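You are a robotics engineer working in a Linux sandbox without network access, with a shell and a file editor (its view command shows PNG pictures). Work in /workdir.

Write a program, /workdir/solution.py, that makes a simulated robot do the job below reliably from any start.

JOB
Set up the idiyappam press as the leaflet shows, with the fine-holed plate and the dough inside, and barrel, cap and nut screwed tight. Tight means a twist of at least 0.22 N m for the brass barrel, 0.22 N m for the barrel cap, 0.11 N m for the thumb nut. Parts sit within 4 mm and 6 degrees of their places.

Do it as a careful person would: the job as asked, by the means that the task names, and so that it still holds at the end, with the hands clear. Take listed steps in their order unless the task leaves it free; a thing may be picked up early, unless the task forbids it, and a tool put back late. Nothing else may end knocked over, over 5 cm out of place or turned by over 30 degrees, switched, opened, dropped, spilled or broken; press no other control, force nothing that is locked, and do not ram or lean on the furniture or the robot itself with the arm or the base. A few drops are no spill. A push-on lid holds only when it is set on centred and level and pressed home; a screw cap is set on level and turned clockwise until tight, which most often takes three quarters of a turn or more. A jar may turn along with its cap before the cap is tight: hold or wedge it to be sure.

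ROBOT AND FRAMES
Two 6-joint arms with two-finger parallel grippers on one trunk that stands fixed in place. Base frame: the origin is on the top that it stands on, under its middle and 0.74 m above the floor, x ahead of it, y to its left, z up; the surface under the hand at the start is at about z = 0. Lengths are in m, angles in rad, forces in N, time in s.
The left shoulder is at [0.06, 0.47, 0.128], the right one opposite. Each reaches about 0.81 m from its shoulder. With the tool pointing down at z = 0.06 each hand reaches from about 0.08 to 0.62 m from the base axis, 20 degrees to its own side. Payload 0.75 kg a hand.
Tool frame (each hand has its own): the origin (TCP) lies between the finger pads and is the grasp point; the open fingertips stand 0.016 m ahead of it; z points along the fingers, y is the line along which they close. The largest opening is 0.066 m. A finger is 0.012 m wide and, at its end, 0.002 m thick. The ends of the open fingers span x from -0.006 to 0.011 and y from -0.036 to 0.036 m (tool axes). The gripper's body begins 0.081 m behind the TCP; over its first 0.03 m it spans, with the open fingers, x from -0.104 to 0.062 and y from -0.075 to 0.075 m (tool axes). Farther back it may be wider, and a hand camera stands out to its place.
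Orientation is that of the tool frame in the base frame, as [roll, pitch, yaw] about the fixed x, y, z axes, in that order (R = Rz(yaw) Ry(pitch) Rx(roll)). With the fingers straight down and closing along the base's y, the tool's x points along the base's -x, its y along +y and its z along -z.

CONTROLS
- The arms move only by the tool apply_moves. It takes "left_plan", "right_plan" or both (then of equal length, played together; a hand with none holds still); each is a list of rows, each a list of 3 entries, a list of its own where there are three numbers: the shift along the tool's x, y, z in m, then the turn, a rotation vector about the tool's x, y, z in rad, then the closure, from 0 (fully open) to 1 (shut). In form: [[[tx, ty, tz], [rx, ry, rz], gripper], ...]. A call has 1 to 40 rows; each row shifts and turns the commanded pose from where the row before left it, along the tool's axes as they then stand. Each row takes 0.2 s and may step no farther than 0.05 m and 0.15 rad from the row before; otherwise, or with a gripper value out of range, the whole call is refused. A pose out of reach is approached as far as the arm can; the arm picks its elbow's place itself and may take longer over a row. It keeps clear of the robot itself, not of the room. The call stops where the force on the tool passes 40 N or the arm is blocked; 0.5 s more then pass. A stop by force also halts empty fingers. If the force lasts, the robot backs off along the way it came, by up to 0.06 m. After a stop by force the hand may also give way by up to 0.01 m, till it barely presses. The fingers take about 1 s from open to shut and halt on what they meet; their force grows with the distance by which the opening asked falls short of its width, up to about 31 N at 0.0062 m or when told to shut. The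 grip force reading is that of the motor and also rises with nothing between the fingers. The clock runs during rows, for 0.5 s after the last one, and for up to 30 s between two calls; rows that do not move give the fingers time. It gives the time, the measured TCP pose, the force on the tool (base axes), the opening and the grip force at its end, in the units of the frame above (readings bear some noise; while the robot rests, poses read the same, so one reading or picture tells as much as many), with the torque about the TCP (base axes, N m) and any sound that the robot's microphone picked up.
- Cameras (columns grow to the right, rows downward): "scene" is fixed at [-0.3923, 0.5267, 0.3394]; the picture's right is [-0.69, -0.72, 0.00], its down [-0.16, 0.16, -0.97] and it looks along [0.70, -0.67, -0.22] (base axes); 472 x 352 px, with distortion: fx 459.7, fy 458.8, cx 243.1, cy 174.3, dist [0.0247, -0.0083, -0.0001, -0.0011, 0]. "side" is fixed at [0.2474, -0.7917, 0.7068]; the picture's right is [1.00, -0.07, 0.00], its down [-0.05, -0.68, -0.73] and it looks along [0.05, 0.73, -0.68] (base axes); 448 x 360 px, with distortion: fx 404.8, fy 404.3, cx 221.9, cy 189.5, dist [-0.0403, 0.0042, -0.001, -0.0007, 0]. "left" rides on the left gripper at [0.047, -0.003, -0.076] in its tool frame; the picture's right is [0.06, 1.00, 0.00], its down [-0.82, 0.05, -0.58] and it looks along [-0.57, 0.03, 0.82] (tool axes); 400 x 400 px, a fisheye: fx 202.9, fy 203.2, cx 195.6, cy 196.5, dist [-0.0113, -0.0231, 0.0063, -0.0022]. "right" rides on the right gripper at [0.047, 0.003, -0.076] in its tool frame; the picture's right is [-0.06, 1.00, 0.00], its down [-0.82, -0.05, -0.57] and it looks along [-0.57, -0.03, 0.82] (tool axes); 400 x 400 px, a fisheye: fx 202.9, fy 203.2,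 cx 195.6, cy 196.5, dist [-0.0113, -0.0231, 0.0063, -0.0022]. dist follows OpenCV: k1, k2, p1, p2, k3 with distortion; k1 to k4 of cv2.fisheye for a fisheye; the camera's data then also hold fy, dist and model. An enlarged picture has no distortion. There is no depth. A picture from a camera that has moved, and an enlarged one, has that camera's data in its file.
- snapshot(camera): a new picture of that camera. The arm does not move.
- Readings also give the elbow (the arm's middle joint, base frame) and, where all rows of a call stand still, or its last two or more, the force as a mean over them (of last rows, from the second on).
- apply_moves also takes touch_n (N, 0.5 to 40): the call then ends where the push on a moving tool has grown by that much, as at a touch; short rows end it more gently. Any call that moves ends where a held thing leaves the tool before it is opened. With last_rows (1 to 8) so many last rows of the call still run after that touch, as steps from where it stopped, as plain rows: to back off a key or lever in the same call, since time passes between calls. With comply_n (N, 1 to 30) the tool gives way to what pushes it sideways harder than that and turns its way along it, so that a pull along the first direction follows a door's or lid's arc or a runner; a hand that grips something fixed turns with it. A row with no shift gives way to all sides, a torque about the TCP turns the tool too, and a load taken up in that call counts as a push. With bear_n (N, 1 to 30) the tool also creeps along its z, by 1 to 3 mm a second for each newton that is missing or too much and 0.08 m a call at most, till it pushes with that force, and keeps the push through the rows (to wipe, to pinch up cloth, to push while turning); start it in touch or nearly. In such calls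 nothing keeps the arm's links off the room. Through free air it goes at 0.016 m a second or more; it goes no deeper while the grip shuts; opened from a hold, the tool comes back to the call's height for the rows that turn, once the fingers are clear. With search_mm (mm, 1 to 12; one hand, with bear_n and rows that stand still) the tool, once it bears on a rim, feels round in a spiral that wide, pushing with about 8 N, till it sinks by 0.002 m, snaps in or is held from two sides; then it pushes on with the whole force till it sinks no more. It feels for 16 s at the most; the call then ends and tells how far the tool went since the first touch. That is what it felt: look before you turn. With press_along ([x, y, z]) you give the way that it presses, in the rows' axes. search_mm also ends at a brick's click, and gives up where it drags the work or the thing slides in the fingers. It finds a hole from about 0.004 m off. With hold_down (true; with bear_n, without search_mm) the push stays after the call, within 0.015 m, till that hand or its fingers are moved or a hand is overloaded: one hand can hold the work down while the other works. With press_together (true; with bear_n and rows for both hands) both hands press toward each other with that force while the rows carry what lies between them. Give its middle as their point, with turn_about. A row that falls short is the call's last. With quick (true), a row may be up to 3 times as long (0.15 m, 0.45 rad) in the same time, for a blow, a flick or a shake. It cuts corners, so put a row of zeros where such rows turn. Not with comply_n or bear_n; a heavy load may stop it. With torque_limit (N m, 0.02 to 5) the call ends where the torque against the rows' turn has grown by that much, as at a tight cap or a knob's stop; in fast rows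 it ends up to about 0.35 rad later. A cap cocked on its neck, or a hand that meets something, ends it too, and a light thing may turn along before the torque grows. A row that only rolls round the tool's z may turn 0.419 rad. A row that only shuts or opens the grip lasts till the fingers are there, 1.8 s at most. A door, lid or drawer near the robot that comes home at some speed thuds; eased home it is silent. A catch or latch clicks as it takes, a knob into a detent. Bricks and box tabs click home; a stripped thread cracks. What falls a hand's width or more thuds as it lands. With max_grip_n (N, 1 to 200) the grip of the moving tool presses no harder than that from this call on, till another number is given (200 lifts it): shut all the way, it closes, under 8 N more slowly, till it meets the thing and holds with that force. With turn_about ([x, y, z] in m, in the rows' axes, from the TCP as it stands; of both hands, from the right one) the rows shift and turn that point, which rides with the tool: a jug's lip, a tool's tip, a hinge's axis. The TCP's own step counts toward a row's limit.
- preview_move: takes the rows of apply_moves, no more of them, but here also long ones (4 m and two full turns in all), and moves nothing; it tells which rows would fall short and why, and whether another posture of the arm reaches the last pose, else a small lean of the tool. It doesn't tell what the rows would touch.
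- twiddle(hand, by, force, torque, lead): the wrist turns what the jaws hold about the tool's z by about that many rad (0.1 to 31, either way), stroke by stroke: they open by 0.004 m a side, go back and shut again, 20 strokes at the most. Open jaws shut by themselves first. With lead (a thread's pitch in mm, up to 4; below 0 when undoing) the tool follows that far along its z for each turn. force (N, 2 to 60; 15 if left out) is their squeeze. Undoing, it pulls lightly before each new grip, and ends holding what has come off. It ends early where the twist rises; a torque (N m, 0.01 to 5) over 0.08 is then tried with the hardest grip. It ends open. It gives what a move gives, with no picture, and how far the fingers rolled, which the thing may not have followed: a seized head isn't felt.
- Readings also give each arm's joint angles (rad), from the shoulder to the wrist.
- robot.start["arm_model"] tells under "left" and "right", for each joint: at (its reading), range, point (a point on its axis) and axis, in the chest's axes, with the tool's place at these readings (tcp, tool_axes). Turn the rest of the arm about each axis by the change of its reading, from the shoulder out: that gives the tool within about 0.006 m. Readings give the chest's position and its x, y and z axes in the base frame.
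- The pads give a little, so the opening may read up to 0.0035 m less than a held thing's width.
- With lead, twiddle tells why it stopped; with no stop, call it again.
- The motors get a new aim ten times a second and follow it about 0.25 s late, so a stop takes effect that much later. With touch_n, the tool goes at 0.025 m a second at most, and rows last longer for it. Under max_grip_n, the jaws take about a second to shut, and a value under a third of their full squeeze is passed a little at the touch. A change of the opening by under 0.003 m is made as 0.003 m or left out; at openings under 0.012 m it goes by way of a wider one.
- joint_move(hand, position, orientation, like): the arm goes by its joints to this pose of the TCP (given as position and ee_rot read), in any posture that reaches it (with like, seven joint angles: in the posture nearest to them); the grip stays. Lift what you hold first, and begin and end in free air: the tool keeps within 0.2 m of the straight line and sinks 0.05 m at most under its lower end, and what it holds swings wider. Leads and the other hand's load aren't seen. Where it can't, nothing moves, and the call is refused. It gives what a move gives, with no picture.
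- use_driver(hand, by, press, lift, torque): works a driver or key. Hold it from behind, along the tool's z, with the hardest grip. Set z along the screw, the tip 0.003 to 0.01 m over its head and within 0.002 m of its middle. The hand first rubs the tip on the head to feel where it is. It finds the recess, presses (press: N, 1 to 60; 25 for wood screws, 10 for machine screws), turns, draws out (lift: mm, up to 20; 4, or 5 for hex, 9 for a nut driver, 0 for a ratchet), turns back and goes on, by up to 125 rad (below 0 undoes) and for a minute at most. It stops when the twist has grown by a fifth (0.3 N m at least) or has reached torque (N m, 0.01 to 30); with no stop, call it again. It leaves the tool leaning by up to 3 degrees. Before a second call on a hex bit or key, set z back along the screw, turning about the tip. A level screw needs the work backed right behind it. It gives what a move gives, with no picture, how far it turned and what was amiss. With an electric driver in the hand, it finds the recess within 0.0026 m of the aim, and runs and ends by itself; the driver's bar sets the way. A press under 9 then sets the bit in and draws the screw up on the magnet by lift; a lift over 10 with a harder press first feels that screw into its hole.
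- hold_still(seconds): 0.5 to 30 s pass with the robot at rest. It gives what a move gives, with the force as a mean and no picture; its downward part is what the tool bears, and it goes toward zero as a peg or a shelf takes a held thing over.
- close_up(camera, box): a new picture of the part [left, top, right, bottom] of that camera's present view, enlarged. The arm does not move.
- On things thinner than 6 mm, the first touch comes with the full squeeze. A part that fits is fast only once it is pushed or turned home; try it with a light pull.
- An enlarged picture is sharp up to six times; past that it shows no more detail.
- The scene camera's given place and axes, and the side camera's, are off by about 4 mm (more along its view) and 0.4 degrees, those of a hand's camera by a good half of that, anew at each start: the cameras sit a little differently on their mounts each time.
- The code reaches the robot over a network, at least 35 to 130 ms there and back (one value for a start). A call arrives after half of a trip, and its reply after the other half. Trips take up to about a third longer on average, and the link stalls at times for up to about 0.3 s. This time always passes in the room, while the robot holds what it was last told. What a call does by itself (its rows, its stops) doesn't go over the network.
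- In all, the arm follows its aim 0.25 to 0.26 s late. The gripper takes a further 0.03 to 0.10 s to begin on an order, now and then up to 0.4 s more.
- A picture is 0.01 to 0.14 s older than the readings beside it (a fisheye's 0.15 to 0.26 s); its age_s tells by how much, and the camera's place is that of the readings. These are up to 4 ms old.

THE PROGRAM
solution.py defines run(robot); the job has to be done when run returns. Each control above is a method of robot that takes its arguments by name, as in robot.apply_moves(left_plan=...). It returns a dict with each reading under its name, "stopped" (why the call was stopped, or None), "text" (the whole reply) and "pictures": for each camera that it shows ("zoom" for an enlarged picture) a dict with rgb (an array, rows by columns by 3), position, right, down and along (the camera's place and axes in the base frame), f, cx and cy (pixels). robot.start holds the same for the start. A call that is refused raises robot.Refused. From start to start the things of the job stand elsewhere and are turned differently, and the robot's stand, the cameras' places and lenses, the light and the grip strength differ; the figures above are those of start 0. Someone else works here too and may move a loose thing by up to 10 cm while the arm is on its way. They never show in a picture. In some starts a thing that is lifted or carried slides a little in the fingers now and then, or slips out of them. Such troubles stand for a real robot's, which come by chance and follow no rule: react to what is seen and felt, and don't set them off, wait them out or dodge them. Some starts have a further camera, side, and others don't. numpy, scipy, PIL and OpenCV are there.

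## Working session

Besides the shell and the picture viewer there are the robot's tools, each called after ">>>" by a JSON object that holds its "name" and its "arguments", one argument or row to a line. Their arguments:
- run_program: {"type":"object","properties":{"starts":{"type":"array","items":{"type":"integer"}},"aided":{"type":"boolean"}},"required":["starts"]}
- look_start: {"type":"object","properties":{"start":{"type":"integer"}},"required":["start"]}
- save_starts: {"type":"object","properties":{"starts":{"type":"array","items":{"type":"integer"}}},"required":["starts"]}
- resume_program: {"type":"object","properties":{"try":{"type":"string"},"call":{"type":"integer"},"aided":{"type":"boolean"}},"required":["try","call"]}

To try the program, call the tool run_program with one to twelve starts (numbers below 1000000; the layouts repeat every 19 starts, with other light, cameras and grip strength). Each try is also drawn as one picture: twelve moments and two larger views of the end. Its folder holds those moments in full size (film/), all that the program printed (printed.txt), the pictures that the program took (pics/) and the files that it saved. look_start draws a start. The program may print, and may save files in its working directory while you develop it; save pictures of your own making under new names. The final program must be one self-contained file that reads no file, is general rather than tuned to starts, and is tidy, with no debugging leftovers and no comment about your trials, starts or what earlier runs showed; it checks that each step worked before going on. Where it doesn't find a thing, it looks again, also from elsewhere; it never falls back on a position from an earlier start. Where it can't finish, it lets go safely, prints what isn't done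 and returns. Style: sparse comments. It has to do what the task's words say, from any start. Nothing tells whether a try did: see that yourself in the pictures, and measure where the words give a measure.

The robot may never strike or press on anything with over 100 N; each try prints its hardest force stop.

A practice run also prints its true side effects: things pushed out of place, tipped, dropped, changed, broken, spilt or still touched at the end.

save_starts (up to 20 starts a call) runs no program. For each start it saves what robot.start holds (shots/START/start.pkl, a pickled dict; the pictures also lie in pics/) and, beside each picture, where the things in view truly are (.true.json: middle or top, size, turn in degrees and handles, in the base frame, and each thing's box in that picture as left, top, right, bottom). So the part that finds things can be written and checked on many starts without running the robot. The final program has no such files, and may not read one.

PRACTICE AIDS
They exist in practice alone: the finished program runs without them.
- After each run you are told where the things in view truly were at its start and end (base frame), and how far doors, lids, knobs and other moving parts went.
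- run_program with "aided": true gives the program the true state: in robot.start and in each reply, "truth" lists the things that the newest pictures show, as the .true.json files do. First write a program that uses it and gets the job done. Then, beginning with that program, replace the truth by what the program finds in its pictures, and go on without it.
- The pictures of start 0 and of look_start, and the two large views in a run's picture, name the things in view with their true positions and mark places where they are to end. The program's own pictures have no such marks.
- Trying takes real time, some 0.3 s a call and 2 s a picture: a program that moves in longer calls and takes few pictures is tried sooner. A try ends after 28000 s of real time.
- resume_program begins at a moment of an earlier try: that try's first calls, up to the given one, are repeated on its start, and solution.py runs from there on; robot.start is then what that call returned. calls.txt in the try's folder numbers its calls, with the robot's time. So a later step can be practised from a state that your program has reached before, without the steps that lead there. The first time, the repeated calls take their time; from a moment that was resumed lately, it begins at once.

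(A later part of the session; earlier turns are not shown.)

>>> {"name": "run_program", "arguments": {
  "starts": [0]
}}

```text
start 0: the program ran to its end; ended at 1 s after 8 calls; force stops 0; side effects: none; picture: runs/002_start0/film.png
truly, at the start (base frame, m): press stand middle [0.288, -0.08, 0.036], turned -119.0 degrees; fine-holed plate middle [0.416, 0.177, 0.026], turned -92.0 degrees; dough roll middle [0.211, 0.283, 0.027], turned -58.0 degrees; brass plunger middle [0.253, -0.29, 0.053], turned 158.0 degrees; cross handle middle [0.437, -0.178, 0.008], turned -89.0 degrees; brass barrel middle [0.24, 0.124, 0.029], turned 37.0 degrees; barrel cap middle [0.287, -0.397, 0.012], turned 59.0 degrees; thumb nut middle [0.536, -0.312, 0.01], turned -102.0 degrees; slotted plate middle [0.413, 0.097, 0.026], turned -62.0 degrees; plate rest middle [0.416, 0.177, 0.011], turned -92.0 degrees; star plate middle [0.418, 0.257, 0.026], turned -92.0 degrees; leaflet middle [0.645, -0.022, 0.133], turned -84.0 degrees; steel saucer middle [0.211, 0.283, 0.006], turned -58.0 degrees
truly, at the end (base frame, m): press stand middle [0.288, -0.08, 0.036], turned -119.0 degrees; fine-holed plate middle [0.416, 0.177, 0.026], turned -92.0 degrees; dough roll middle [0.211, 0.283, 0.027], turned -58.0 degrees; brass plunger middle [0.253, -0.29, 0.053], turned 158.0 degrees; cross handle middle [0.437, -0.178, 0.008], turned -89.0 degrees; brass barrel middle [0.24, 0.124, 0.029], turned 37.0 degrees; barrel cap middle [0.287, -0.397, 0.012], turned 59.0 degrees; thumb nut middle [0.536, -0.312, 0.01], turned -102.0 degrees; slotted plate middle [0.413, 0.097, 0.026], turned -62.0 degrees; plate rest middle [0.416, 0.177, 0.011], turned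 -92.0 degrees; star plate middle [0.418, 0.257, 0.026], turned -92.0 degrees; leaflet middle [0.645, -0.022, 0.133], turned -84.0 degrees; steel saucer middle [0.211, 0.283, 0.006], turned -58.0 degrees
['Refused', '__class__', '__delattr__', '__dict__', '__dir__', '__doc__', '__eq__', '__firstlineno__', '__format__', '__ge__', '__getattr__', '__getattribute__', '__getstate__', '__gt__', '__hash__', '__init__', '__init_subclass__', '__le__', '__lt__', '__module__', '__ne__', '__new__', '__reduce__', '__reduce_ex__', '__repr__', '__setattr__', '__sizeof__', '__static_attributes__', '__str__', '__subclasshook__', '__weakref__', '_answer', '_n', 'start']
0.46 times; it has an f, cx and cy of its own
{'position': array([0.2995, 0.0599, 0.3038]), 'right': array([-0.0547,  0.9984,  0.0155]), 'down': array([0.8224, 0.0363, 0.5678]), 'along': array([ 0.5664,  0.0438, -0.823 ]), 'f': 93.3, 'cx': 199.8, 'cy': 199.8, 'age_s': 0.194} (400, 400, 3)
2.38 times; it has an f, cx and cy of its own
{'position': array([-0.3923,  0.5267,  0.3394]), 'right': array([-0.6911, -0.7228,  0.    ]), 'down': array([-0.1624,  0.1553, -0.9744]), 'along': array([ 0.7043, -0.6734, -0.2248]), 'f': 1094.8, 'cx': 574.1, 'cy': -52.2, 'age_s': 0.035} (351, 472, 3)
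```

```bash
cd /workdir; ls -R runs | head -60; cat runs/002_start0/calls.txt; cat runs/002_start0/pics/*.json
```

```text
runs:
002_start0

runs/002_start0:
calls.txt
film
film.png
pics
printed.txt
solution.py

runs/002_start0/film:
00_0s.png
01_0s.png
02_0s.png
03_0s.png
04_0s.png
05_0s.png
06_1s.png
07_1s.png
08_1s.png
09_1s.png
10_1s.png
11_1s.png

runs/002_start0/pics:
000_left.json
000_left.png
000_right.json
000_right.png
000_scene.json
000_scene.png
000_side.json
000_side.png
001_zoom.json
001_zoom.png
002_zoom.json
002_zoom.png
003_zoom.json
003_zoom.png
004_zoom.json
004_zoom.png
005_zoom.json
005_zoom.png
006_zoom.json
006_zoom.png
007_zoom.json
007_zoom.png
008_zoom.json
008_zoom.png
1 0.1 s close_up
2 0.1 s close_up
3 0.2 s close_up
4 0.3 s close_up
5 0.4 s close_up
6 0.5 s close_up
7 0.5 s close_up
8 0.6 s close_up
{"position": [0.2995, 0.0599, 0.3038], "right": [-0.0547, 0.9984, 0.0155], "down": [0.8224, 0.0363, 0.5678], "along": [0.5664, 0.0438, -0.823], "f": 202.9, "cx": 195.6, "cy": 196.5, "fy": 203.2, "dist": [-0.0113, -0.0231, 0.0063, -0.0022], "model": "fisheye", "age_s": 0.201}{"position": [0.2461, -0.1955, 0.3746], "right": [0.0567, 0.9983, -0.0099], "down": [0.8217, -0.041, 0.5685], "along": [0.5671, -0.0403, -0.8227], "f": 202.9, "cx": 195.6, "cy": 196.5, "fy": 203.2, "dist": [-0.0113, -0.0231, 0.0063, -0.0022], "model": "fisheye", "age_s": 0.211}{"position": [-0.3923, 0.5267, 0.3394], "right": [-0.6911, -0.7228, 0.0], "down": [-0.1624, 0.1553, -0.9744], "along": [0.7043, -0.6734, -0.2248], "f": 459.7, "cx": 243.1, "cy": 174.3, "fy": 458.8, "dist": [0.0247, -0.0083, -0.0001, -0.0011, 0], "model": "radial", "age_s": 0.033}{"position": [0.2474, -0.7917, 0.7068], "right": [0.9975, -0.0705, 0.0], "down": [-0.048, -0.6793, -0.7323], "along": [0.0516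, 0.7305, -0.681], "f": 404.8, "cx": 221.9, "cy": 189.5, "fy": 404.3, "dist": [-0.0403, 0.0042, -0.001, -0.0007, 0], "model": "radial", "age_s": 0.026}{"position": [0.2995, 0.0599, 0.3038], "right": [-0.0547, 0.9984, 0.0155], "down": [0.8224, 0.0363, 0.5678], "along": [0.5664, 0.0438, -0.823], "f": 93.3, "cx": 199.8, "cy": 199.8, "age_s": 0.194}{"position": [-0.3923, 0.5267, 0.3394], "right": [-0.6911, -0.7228, 0.0], "down": [-0.1624, 0.1553, -0.9744], "along": [0.7043, -0.6734, -0.2248], "f": 1073.6, "cx": 533.1, "cy": 197.0, "age_s": 0.05}{"position": [0.2474, -0.7917, 0.7068], "right": [0.9975, -0.0705, 0.0], "down": [-0.048, -0.6793, -0.7323], "along": [0.0516, 0.7305, -0.681], "f": 695.4, "cx": 30.6, "cy": 252.5, "age_s": 0.046}{"position": [0.2996, 0.06, 0.3038], "right": [-0.0552, 0.9984, 0.0163], "down": [0.8217, 0.0362, 0.5689], "along": [0.5674, 0.0447, -0.8223], "f": 182.7, "cx": 7.9, "cy": 391.7, "age_s": 0.201}{"position": [0.2997, 0.06, 0.3038], "right": [-0.0553, 0.9983, 0.0166], "down": [0.8214, 0.0361, 0.5693], "along": [0.5678, 0.0451, -0.822], "f": 198.6, "cx": 425.7, "cy": 425.7, "age_s": 0.171}{"position": [0.2997, 0.06, 0.3037], "right": [-0.0554, 0.9983, 0.0167], "down": [0.8213, 0.0361, 0.5695], "along": [0.568, 0.0453, -0.8218], "f": 434.1, "cx": 23.9, "cy": 327.5, "age_s": 0.185}{"position": [-0.3923, 0.5267, 0.3394], "right": [-0.6911, -0.7228, 0.0], "down": [-0.1624, 0.1553, -0.9744], "along": [0.7043, -0.6734, -0.2248], "f": 1446.8, "cx": 182.7, "cy": 62.9, "age_s": 0.031}{"position": [-0.3923, 0.5267, 0.3394], "right": [-0.6911, -0.7228, 0.0], "down": [-0.1624, 0.1553, -0.9744], "along": [0.7043, -0.6734, -0.2248], "f": 1094.8, "cx": 574.1, "cy": -52.2, "age_s": 0.035}
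```

View /workdir/runs/002_start0/film.png

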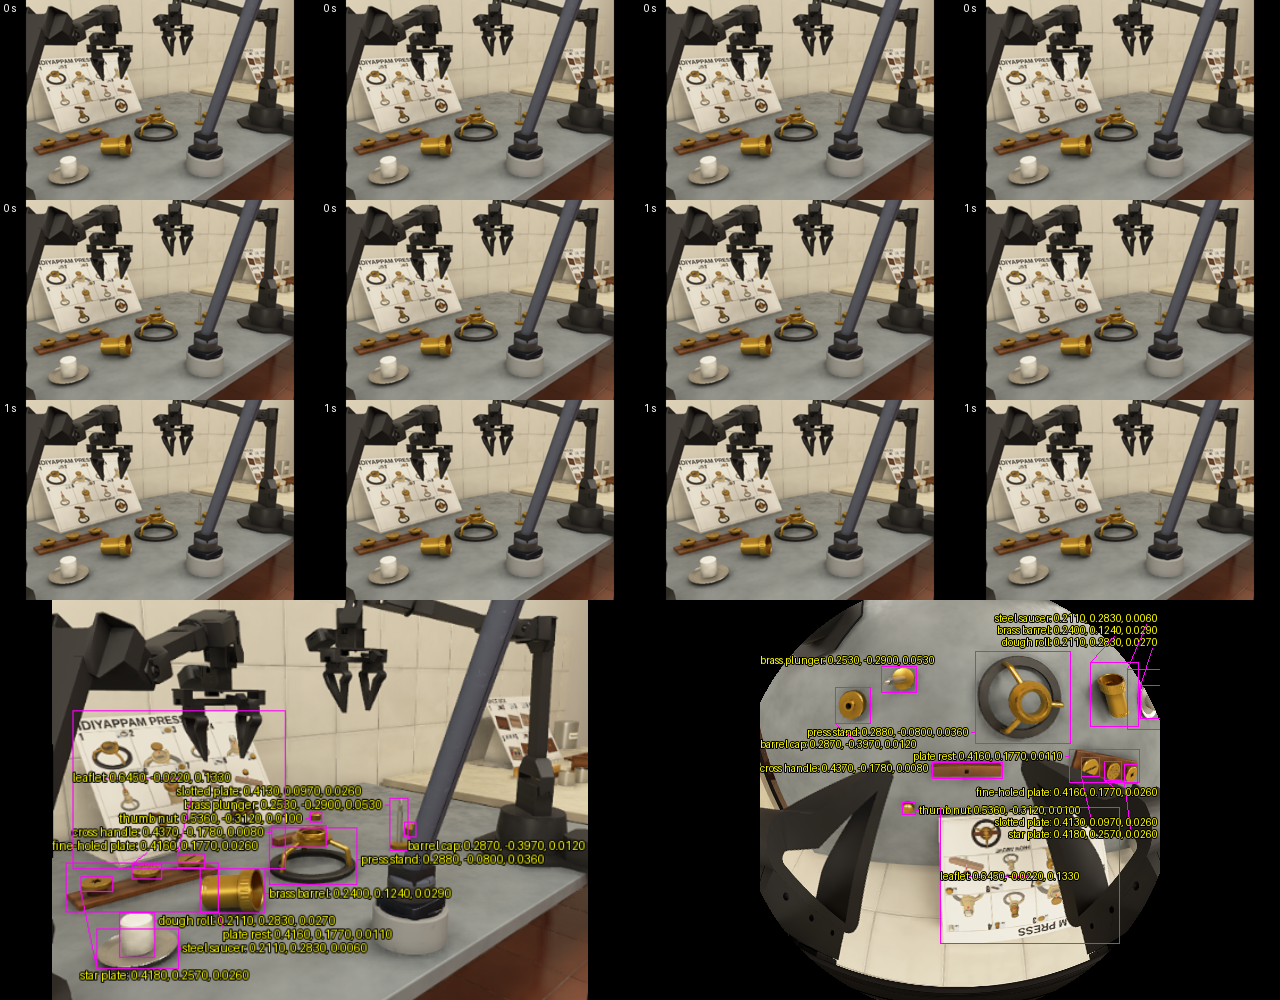

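```bash
cd /workdir; cat > dev/mont.py <<'E'
import sys,cv2,numpy as np
def mont(files,out,cols=3,scale=1.0,label=True):
    ims=[]
    for f in files:
        im=cv2.imread(f) if isinstance(f,str) else f
        im=cv2.resize(im,None,fx=scale,fy=scale,interpolation=cv2.INTER_CUBIC if scale>1 else cv2.INTER_AREA)
        if label and isinstance(f,str): cv2.putText(im,f.split('/')[-1][:-4],(2,12),0,0.45,(0,255,0),1)
        ims.append(im)
    h=max(i.shape[0] for i in ims); w=max(i.shape[1] for i in ims)
    rows=(len(ims)+cols-1)//cols
    M=np.zeros((rows*h,cols*w,3),np.uint8)
    for k,i in enumerate(ims): M[k//cols*h:k//cols*h+i.shape[0],k%cols*w:k%cols*w+i.shape[1]]=i
    cv2.imwrite(out,M)
if __name__=='__main__':
    mont(sys.argv[4:],sys.argv[1],int(sys.argv[2]),float(sys.argv[3]))
E
python3 dev/mont.py /tmp/m.png 3 1 runs/002_start0/pics/00[1-8]_zoom.png
```

```text
(no output)
```

View /tmp/m.png

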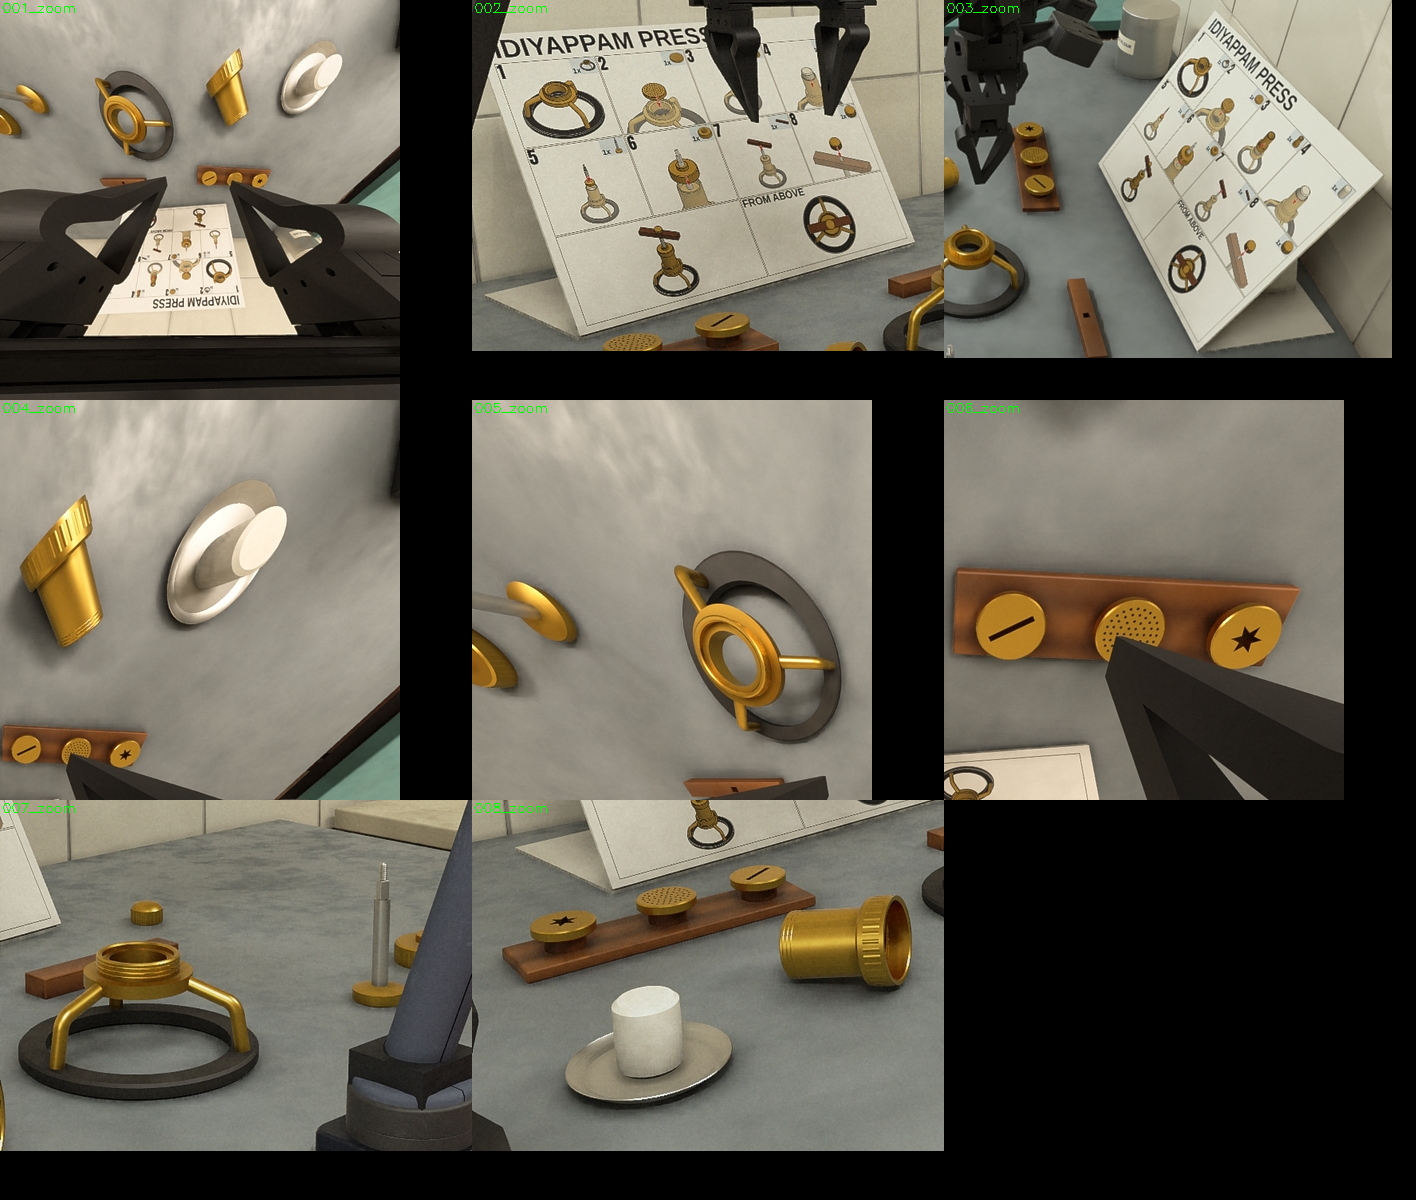

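```bash
cd /workdir; cat > solution.py <<'E'
import numpy as np
def run(robot):
    r=robot.apply_moves(left_plan=[[[0,0.01,-0.04],[0,0,0],0]]*4)
    print(r['text'], r['pictures'].keys())
    for b in [[20,100,100,160],[60,100,140,160],[120,95,200,155],[35,145,115,205],[110,135,190,195],[60,175,140,235],[130,165,210,225],
              [190,185,270,245],[120,228,200,288],[270,168,350,228],[20,215,100,275],[35,265,115,325]]:
        robot.close_up(camera='scene',box=b)
    for b in [[180,170,255,230],[170,235,245,295],[195,290,270,350],[260,200,335,260],[305,240,380,300],[165,115,240,175]]:
        robot.close_up(camera='side',box=b)
E
```

```text
(no output)
```

>>> {"name": "run_program", "arguments": {
  "starts": [0]
}}

```text
start 0: the program ran to its end; ended at 3 s after 19 calls; force stops 0; side effects: none; picture: runs/003_start0/film.png
truly, at the start (base frame, m): press stand middle [0.288, -0.08, 0.036], turned -119.0 degrees; fine-holed plate middle [0.416, 0.177, 0.026], turned -92.0 degrees; dough roll middle [0.211, 0.283, 0.027], turned -58.0 degrees; brass plunger middle [0.253, -0.29, 0.053], turned 158.0 degrees; cross handle middle [0.437, -0.178, 0.008], turned -89.0 degrees; brass barrel middle [0.24, 0.124, 0.029], turned 37.0 degrees; barrel cap middle [0.287, -0.397, 0.012], turned 59.0 degrees; thumb nut middle [0.536, -0.312, 0.01], turned -102.0 degrees; slotted plate middle [0.413, 0.097, 0.026], turned -62.0 degrees; plate rest middle [0.416, 0.177, 0.011], turned -92.0 degrees; star plate middle [0.418, 0.257, 0.026], turned -92.0 degrees; leaflet middle [0.645, -0.022, 0.133], turned -84.0 degrees; steel saucer middle [0.211, 0.283, 0.006], turned -58.0 degrees
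truly, at the end (base frame, m): press stand middle [0.288, -0.08, 0.036], turned -119.0 degrees; fine-holed plate middle [0.416, 0.177, 0.026], turned -92.0 degrees; dough roll middle [0.211, 0.283, 0.027], turned -58.0 degrees; brass plunger middle [0.253, -0.29, 0.053], turned 158.0 degrees; cross handle middle [0.437, -0.178, 0.008], turned -89.0 degrees; brass barrel middle [0.24, 0.124, 0.029], turned 37.0 degrees; barrel cap middle [0.287, -0.397, 0.012], turned 59.0 degrees; thumb nut middle [0.536, -0.312, 0.01], turned -102.0 degrees; slotted plate middle [0.413, 0.097, 0.026], turned -62.0 degrees; plate rest middle [0.416, 0.177, 0.011], turned -92.0 degrees; star plate middle [0.418, 0.257, 0.026], turned -92.0 degrees; leaflet middle [0.645, -0.022, 0.133], turned -84.0 degrees; steel saucer middle [0.211, 0.283, 0.006], turned -58.0 degrees
time_s: 1.0
left_position: [0.3467, 0.0781, 0.2868]
left_ee_rot: [3.133, -0.003, 3.135]
left_ft_force: [-2.7, 4.5, -1.2]
left_moment: [-0.11, 0.0, -0.04]
left_gripper_width: 0.0659
left_grip_force: 0.1
left_joint angles: [0.941, 0.691, 0.0, 0.295, -0.003, 2.164, 0.932]
left_elbow: [0.1999, 0.2779, 0.321]
left hand out of reach, approached as far as the arm can: row 2 (row 2: joint 5 at its end (1 is at the shoulder); short by 0.027 m and 0.0 rad)
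right_position: [0.2927, -0.1981, 0.2983]
right_ee_rot: [-3.131, -0.009, -3.138]
right_ft_force: [-0.2, 0.7, 0.2]
right_moment: [0.0, -0.01, 0.03]
right_gripper_width: 0.0659
right_grip_force: 0.0
right_joint angles: [0.862, 0.033, 0.0, 1.295, 0.002, 1.827, 0.859]
right_elbow: [0.1048, -0.4171, 0.426]
left joints allow a turn about the tool's z of: [3.84, -2.094]
chest position: [0.0001, -0.0001, 0.1279]
chest axes: [[1.0, 0.0, 0.0], [0.0, 1.0, 0.0], [0.0, 0.0, 1.0]] dict_keys([])
```

```bash
cd /workdir; ls runs/003*/pics | tr '\n' ' '; python3 dev/mont.py /tmp/m.png 3 1 $(ls runs/003_start0/pics/*_zoom.png | head -9); python3 dev/mont.py /tmp/m2.png 3 1 $(ls runs/003_start0/pics/*_zoom.png | tail -9)
```

```text
000_left.json 000_left.png 000_right.json 000_right.png 000_scene.json 000_scene.png 000_side.json 000_side.png 002_zoom.json 002_zoom.png 003_zoom.json 003_zoom.png 004_zoom.json 004_zoom.png 005_zoom.json 005_zoom.png 006_zoom.json 006_zoom.png 007_zoom.json 007_zoom.png 008_zoom.json 008_zoom.png 009_zoom.json 009_zoom.png 010_zoom.json 010_zoom.png 011_zoom.json 011_zoom.png 012_zoom.json 012_zoom.png 013_zoom.json 013_zoom.png 014_zoom.json 014_zoom.png 015_zoom.json 015_zoom.png 016_zoom.json 016_zoom.png 017_zoom.json 017_zoom.png 018_zoom.json 018_zoom.png 019_zoom.json 019_zoom.png 
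```

View /tmp/m.png

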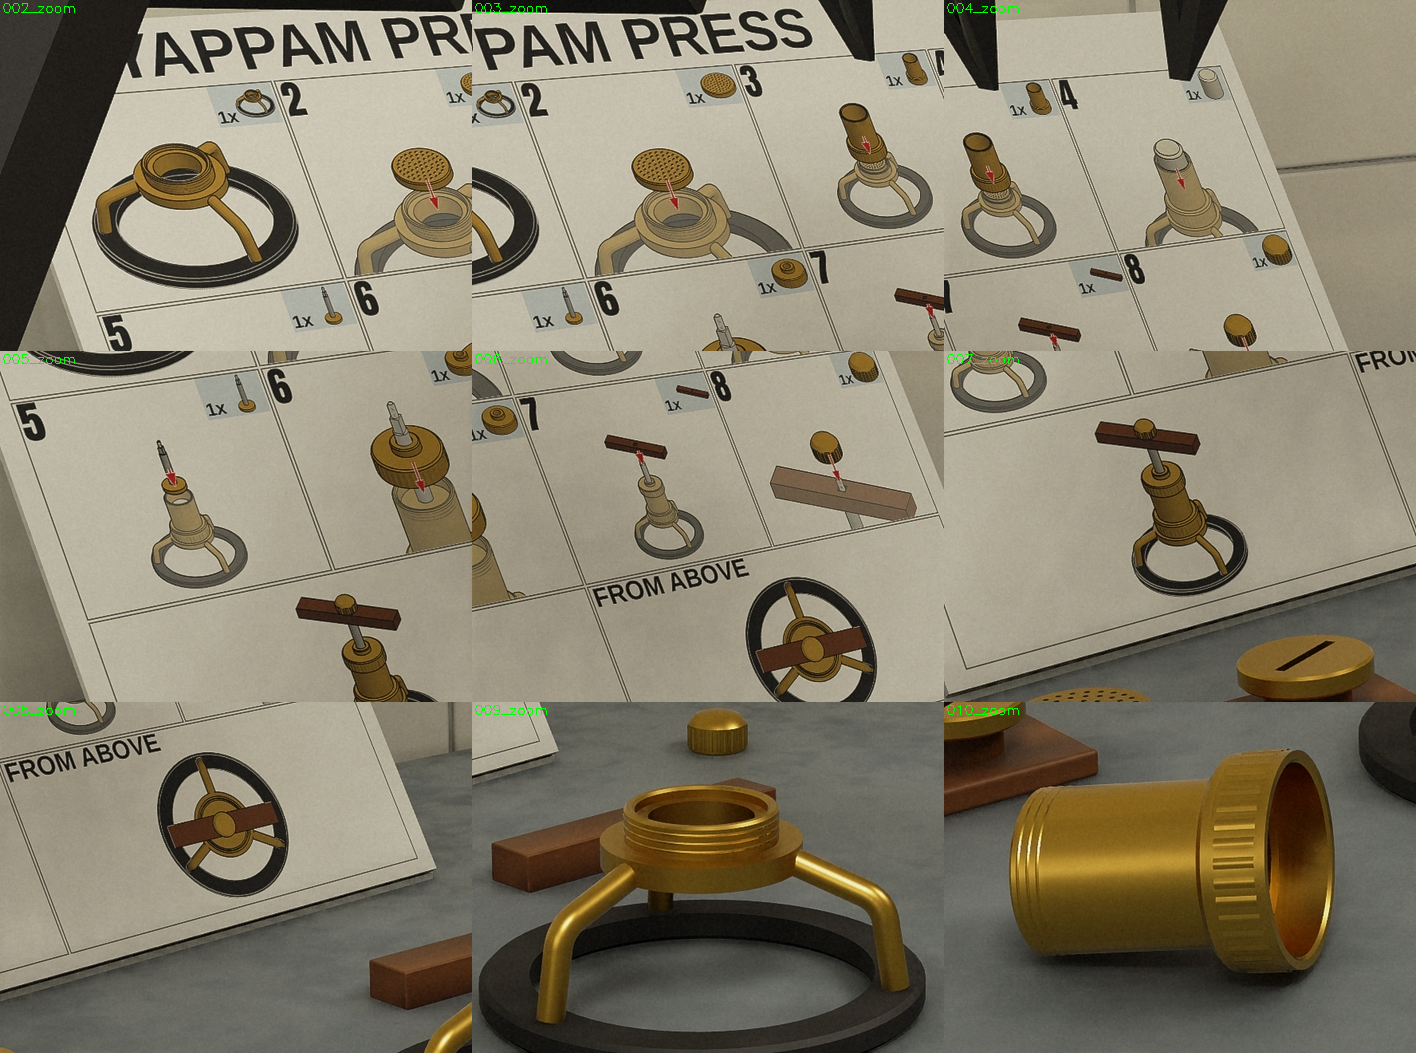

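View /tmp/m2.png

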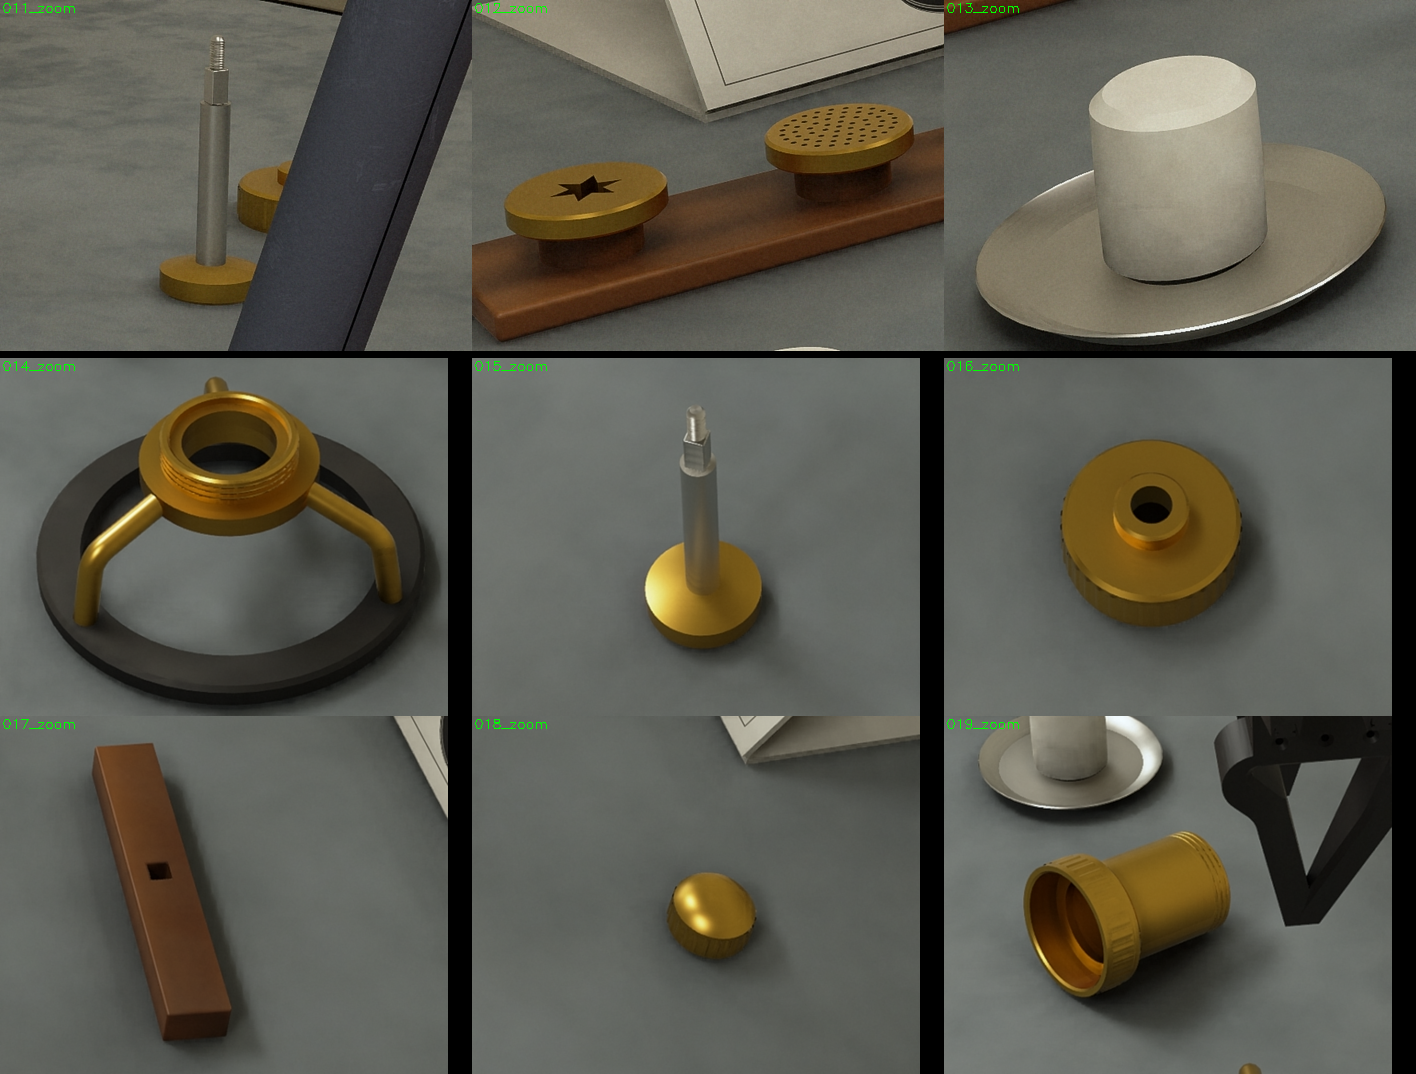

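```bash
cd /workdir; python3 - <<'E'
import sys; sys.path.insert(0,'dev')
from mont import mont
mont([f'shots/{s}/pics/000_scene.png' for s in range(19)],'/tmp/m.png',5,0.65,False)
mont([f'shots/{s}/pics/000_{c}.png' for s in range(1,11) for c in ('right','left')],'/tmp/m2.png',5,0.75,False)
E
```

```text
(no output)
```

View /tmp/m.png

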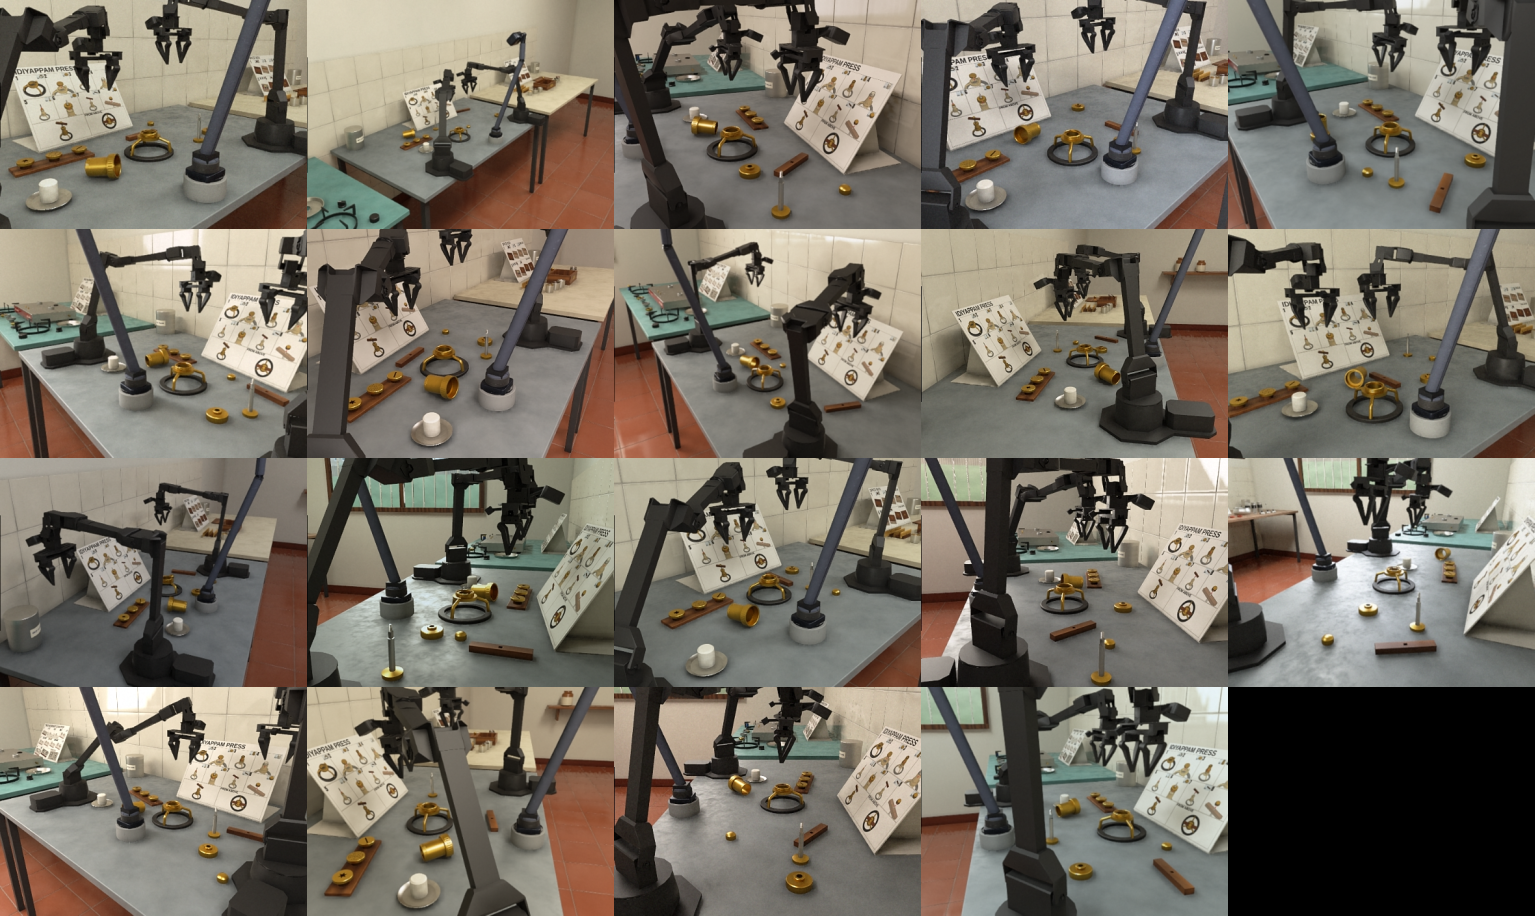

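View /tmp/m2.png

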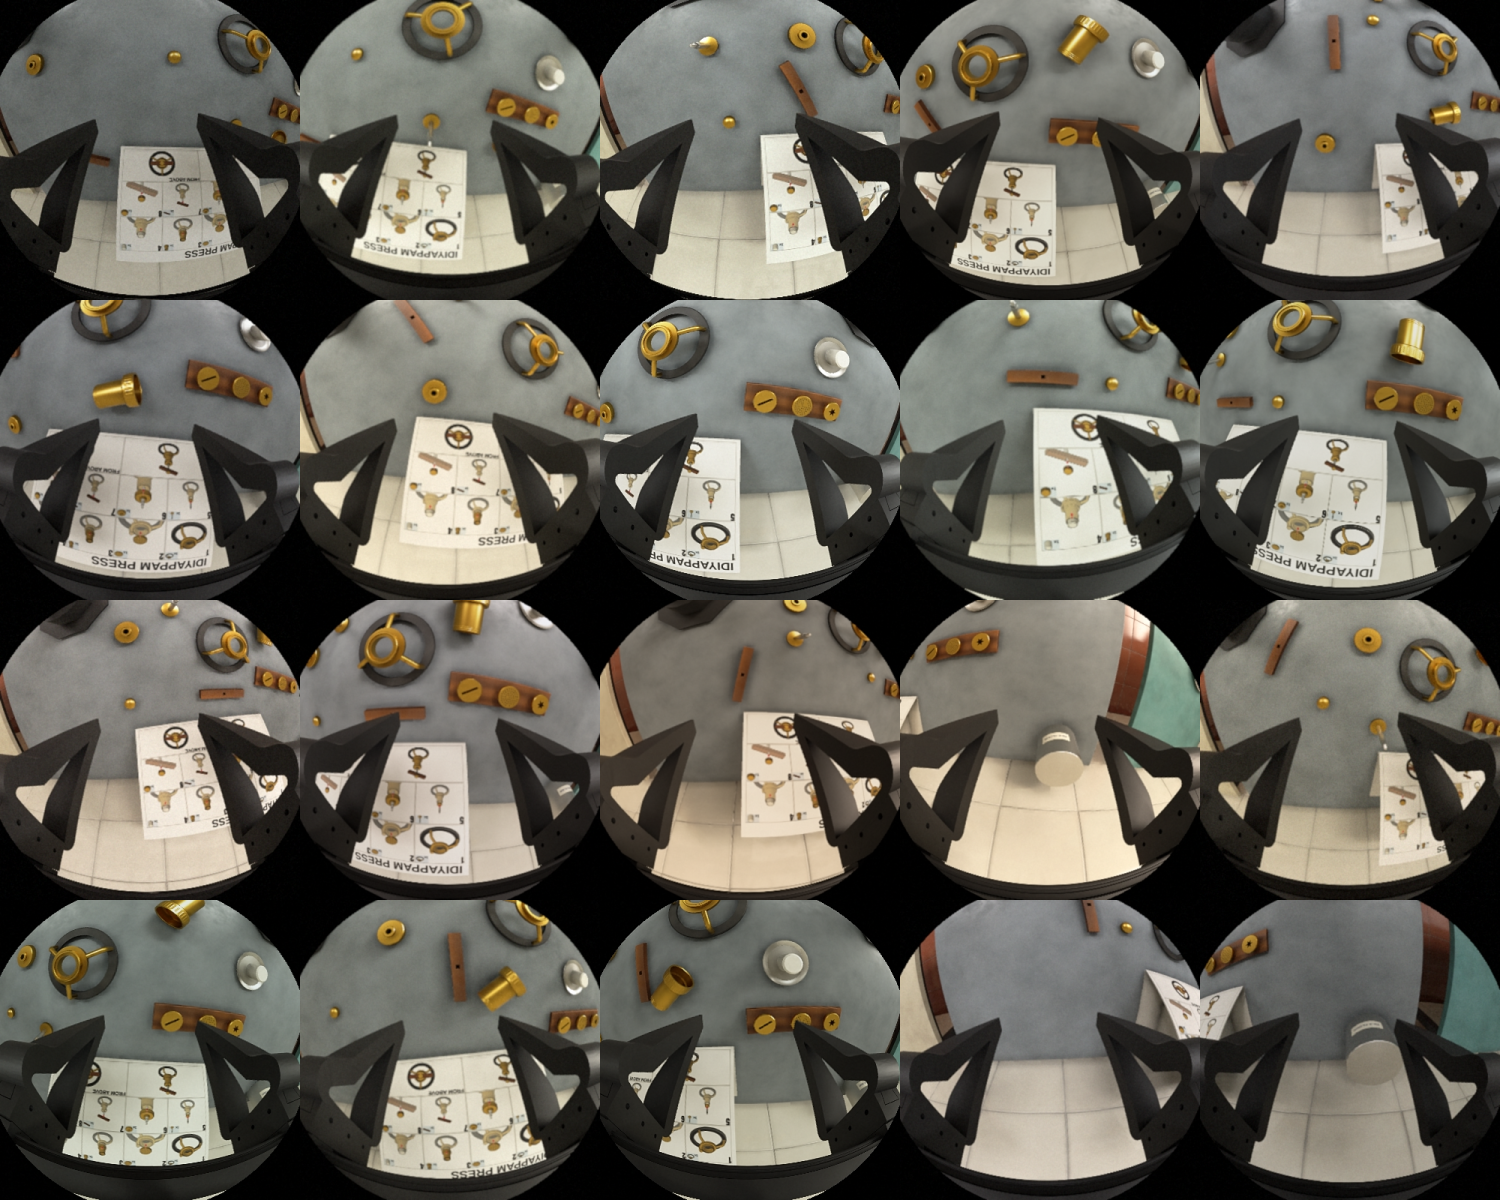

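```bash
cd /workdir; cat > solution.py <<'E'
import numpy as np, pickle, time, os
from scipy.spatial.transform import Rotation as Rot
def run(robot):
    print(os.getcwd(), os.listdir('.'))
    try: print(os.listdir('/workdir'))
    except Exception as e: print(e)
    def sh(r,tag):
        print(tag,r['time_s'],r['right_position'],r['right_ee_rot'],r['right_ft_force'],r['right_joint angles'],r['stopped'])
    Z=[[0,0,0],[0,0,0],0]
    def mv(d,n=1,w=(0,0,0),still=0,**k):
        t=time.time()
        r=robot.apply_moves(right_plan=[[list(d),list(w),0]]*n+[Z]*still,**k); sh(r,f'{d}x{n} {w} {time.time()-t:.2f}'); return r
    sh(robot.start,'start')
    r=mv((0,0,0)); print(r['text']); print(r.keys())
    mv((0,0,0.02),5); 
    for i in range(3): mv((0,0,0))
    for i in range(6): mv((0.002,0,0))
    for i in range(6): mv((-0.002,0,0))
    for i in range(6): mv((0,0.002,0))
    for i in range(6): mv((0,-0.002,0))
    for i in range(6): mv((0,0,0.002))
    for i in range(6): mv((0,0,-0.002))
    mv((0.03,0,0)); mv((-0.03,0,0)); mv((-0.03,0,0)); mv((0.03,0,0))
    mv((0,0.03,0)); mv((0,-0.03,0)); mv((0,-0.03,0)); mv((0,0.03,0))
    mv((0,0,0.03)); mv((0,0,-0.03)); mv((0,0,-0.03)); mv((0,0,0.03))
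    mv((0,0,0),1,(0,0,0.1));mv((0,0,0),1,(0,0,-0.1));mv((0,0,0),1,(0,0.1,0));mv((0,0,0),1,(0,-0.1,0));mv((0,0,0),1,(0.1,0,0));mv((0,0,0),1,(-0.1,0,0))
    r=robot.hold_still(seconds=2); sh(r,'hold')
    r=robot.preview_move(right_plan=[[[0,0,-0.3],[0,0,0],0]]); print(r['text'],r.keys())
    t=time.time(); r=robot.snapshot(camera='right'); print(time.time()-t, r['text'],r.keys())
    for b in [[0,0,400,400],[150,150,250,250],[180,180,220,220],[190,190,210,210],[150,50,250,150],[160,60,240,140],[180,80,220,120],[195,95,205,105],[100,100,300,300],[100,150,300,250],[250,180,290,220]]:
        t=time.time(); r=robot.close_up(camera='right',box=b); z=r['pictures']['zoom']; print(b,r['text'],z['f'],z['cx'],z['cy'],z['rgb'].shape,time.time()-t)
E
```

```text
(no output)
```

>>> {"name": "run_program", "arguments": {
  "starts": [0]
}}

```text
start 0: the program ran to its end; ended at 50 s after 73 calls; force stops 0; side effects: none; picture: runs/004_start0/film.png
truly, at the start (base frame, m): press stand middle [0.288, -0.08, 0.036], turned -119.0 degrees; fine-holed plate middle [0.416, 0.177, 0.026], turned -92.0 degrees; dough roll middle [0.211, 0.283, 0.027], turned -58.0 degrees; brass plunger middle [0.253, -0.29, 0.053], turned 158.0 degrees; cross handle middle [0.437, -0.178, 0.008], turned -89.0 degrees; brass barrel middle [0.24, 0.124, 0.029], turned 37.0 degrees; barrel cap middle [0.287, -0.397, 0.012], turned 59.0 degrees; thumb nut middle [0.536, -0.312, 0.01], turned -102.0 degrees; slotted plate middle [0.413, 0.097, 0.026], turned -62.0 degrees; plate rest middle [0.416, 0.177, 0.011], turned -92.0 degrees; star plate middle [0.418, 0.257, 0.026], turned -92.0 degrees; leaflet middle [0.645, -0.022, 0.133], turned -84.0 degrees; steel saucer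 middle [0.211, 0.283, 0.006], turned -58.0 degrees
truly, at the end (base frame, m): press stand middle [0.288, -0.08, 0.036], turned -119.0 degrees; fine-holed plate middle [0.416, 0.177, 0.026], turned -92.0 degrees; dough roll middle [0.211, 0.283, 0.027], turned -58.0 degrees; brass plunger middle [0.253, -0.29, 0.053], turned 158.0 degrees; cross handle middle [0.437, -0.178, 0.008], turned -89.0 degrees; brass barrel middle [0.24, 0.124, 0.029], turned 37.0 degrees; barrel cap middle [0.287, -0.397, 0.012], turned 59.0 degrees; thumb nut middle [0.536, -0.312, 0.01], turned -102.0 degrees; slotted plate middle [0.413, 0.097, 0.026], turned -62.0 degrees; plate rest middle [0.416, 0.177, 0.011], turned -92.0 degrees; star plate middle [0.418, 0.257, 0.026], turned -92.0 degrees; leaflet middle [0.645, -0.022, 0.133], turned -84.0 degrees; steel saucer middle [0.211, 0.283, 0.006], turned -58.0 degrees
1 (0, 0, -0.1) 0.55 43.3 [0.2916, -0.1988, 0.1975] [-3.128, -0.01, 3.14] [-1.3, -0.2, -1.7] [0.864, 0.007, 0.0, 1.665, 0.0, 1.487, 0.864] None
(0, 0, 0)x1 (0, 0.1, 0) 0.78 44.0 [0.2907, -0.1998, 0.1985] [-3.133, -0.099, -3.14] [-2.9, -2.5, -2.8] [0.826, 0.038, 0.0, 1.627, 0.068, 1.55, 0.819] None
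(0, 0, 0)x1 (0, -0.1, 0) 0.59 44.8 [0.2922, -0.1978, 0.1951] [-3.128, -0.024, -3.138] [3.7, 4.7, 1.5] [0.859, 0.017, 0.0, 1.66, 0.01, 1.491, 0.853] None
(0, 0, 0)x1 (0.1, 0, 0) 0.62 45.6 [0.2908, -0.2003, 0.1987] [-3.042, -0.007, 3.14] [-2.9, -3.6, -1.1] [0.894, 0.044, 0.0, 1.62, -0.056, 1.56, 0.897] None
(0, 0, 0)x1 (-0.1, 0, 0) 0.55 46.4 [0.2923, -0.1985, 0.1956] [-3.117, -0.016, -3.135] [3.2, 3.6, 2.2] [0.864, 0.017, 0.0, 1.66, -0.003, 1.494, 0.859] None
hold 48.9 [0.2919, -0.1983, 0.1955] [-3.121, -0.018, -3.134] [4.3, 4.4, 1.0] [0.864, 0.016, 0.0, 1.662, 0.0, 1.492, 0.857] None
right hand would fall short: row 1 (row 1: joint 5 at its end (1 is at the shoulder); short by 0.115 m and 0.0 rad; no clear posture reaches the last pose from here) dict_keys(['stopped', 'text', 'right hand would fall short', 'pictures'])
0.5842087268829346 taken dict_keys(['stopped', 'text', 'taken', 'pictures'])
[0, 0, 400, 400] 0.46 times; it has an f, cx and cy of its own 93.3 199.8 199.8 (400, 400, 3) 0.5397434234619141
[150, 150, 250, 250] 3.81 times; it has an f, cx and cy of its own 773.8 181.4 185.2 (400, 400, 3) 0.4694557189941406
[180, 180, 220, 220] 7.35 times; it has an f, cx and cy of its own 1492.2 167.2 174.1 (400, 400, 3) 0.4644806385040283
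[190, 190, 210, 210] 7.35 times; it has an f, cx and cy of its own 1492.2 167.2 173.6 (400, 400, 3) 0.45458412170410156
[150, 50, 250, 150] 2.84 times; it has an f, cx and cy of its own 575.6 182.8 533.9 (400, 400, 3) 0.446483850479126
[160, 60, 240, 140] 3.66 times; it has an f, cx and cy of its own 742.4 179.4 612.1 (400, 400, 3) 0.42253661155700684
[180, 80, 220, 120] 7.35 times; it has an f, cx and cy of its own 1492.2 162.3 984.0 (400, 400, 3) 0.3755838871002197
[195, 95, 205, 105] 7.35 times; it has an f, cx and cy of its own 1492.2 164.3 971.2 (400, 400, 3) 0.4184987545013428
[100, 100, 300, 300] 1.62 times; it has an f, cx and cy of its own 329.5 188.9 191.1 (400, 400, 3) 0.4724581241607666
[100, 150, 300, 250] 1.77 times; it has an f, cx and cy of its own 359.9 189.2 192.3 (400, 400, 3) 0.4157841205596924
[250, 180, 290, 220] 7.35 times; it has an f, cx and cy of its own 1492.2 -383.9 171.7 (400, 400, 3) 0.542813777923584
```

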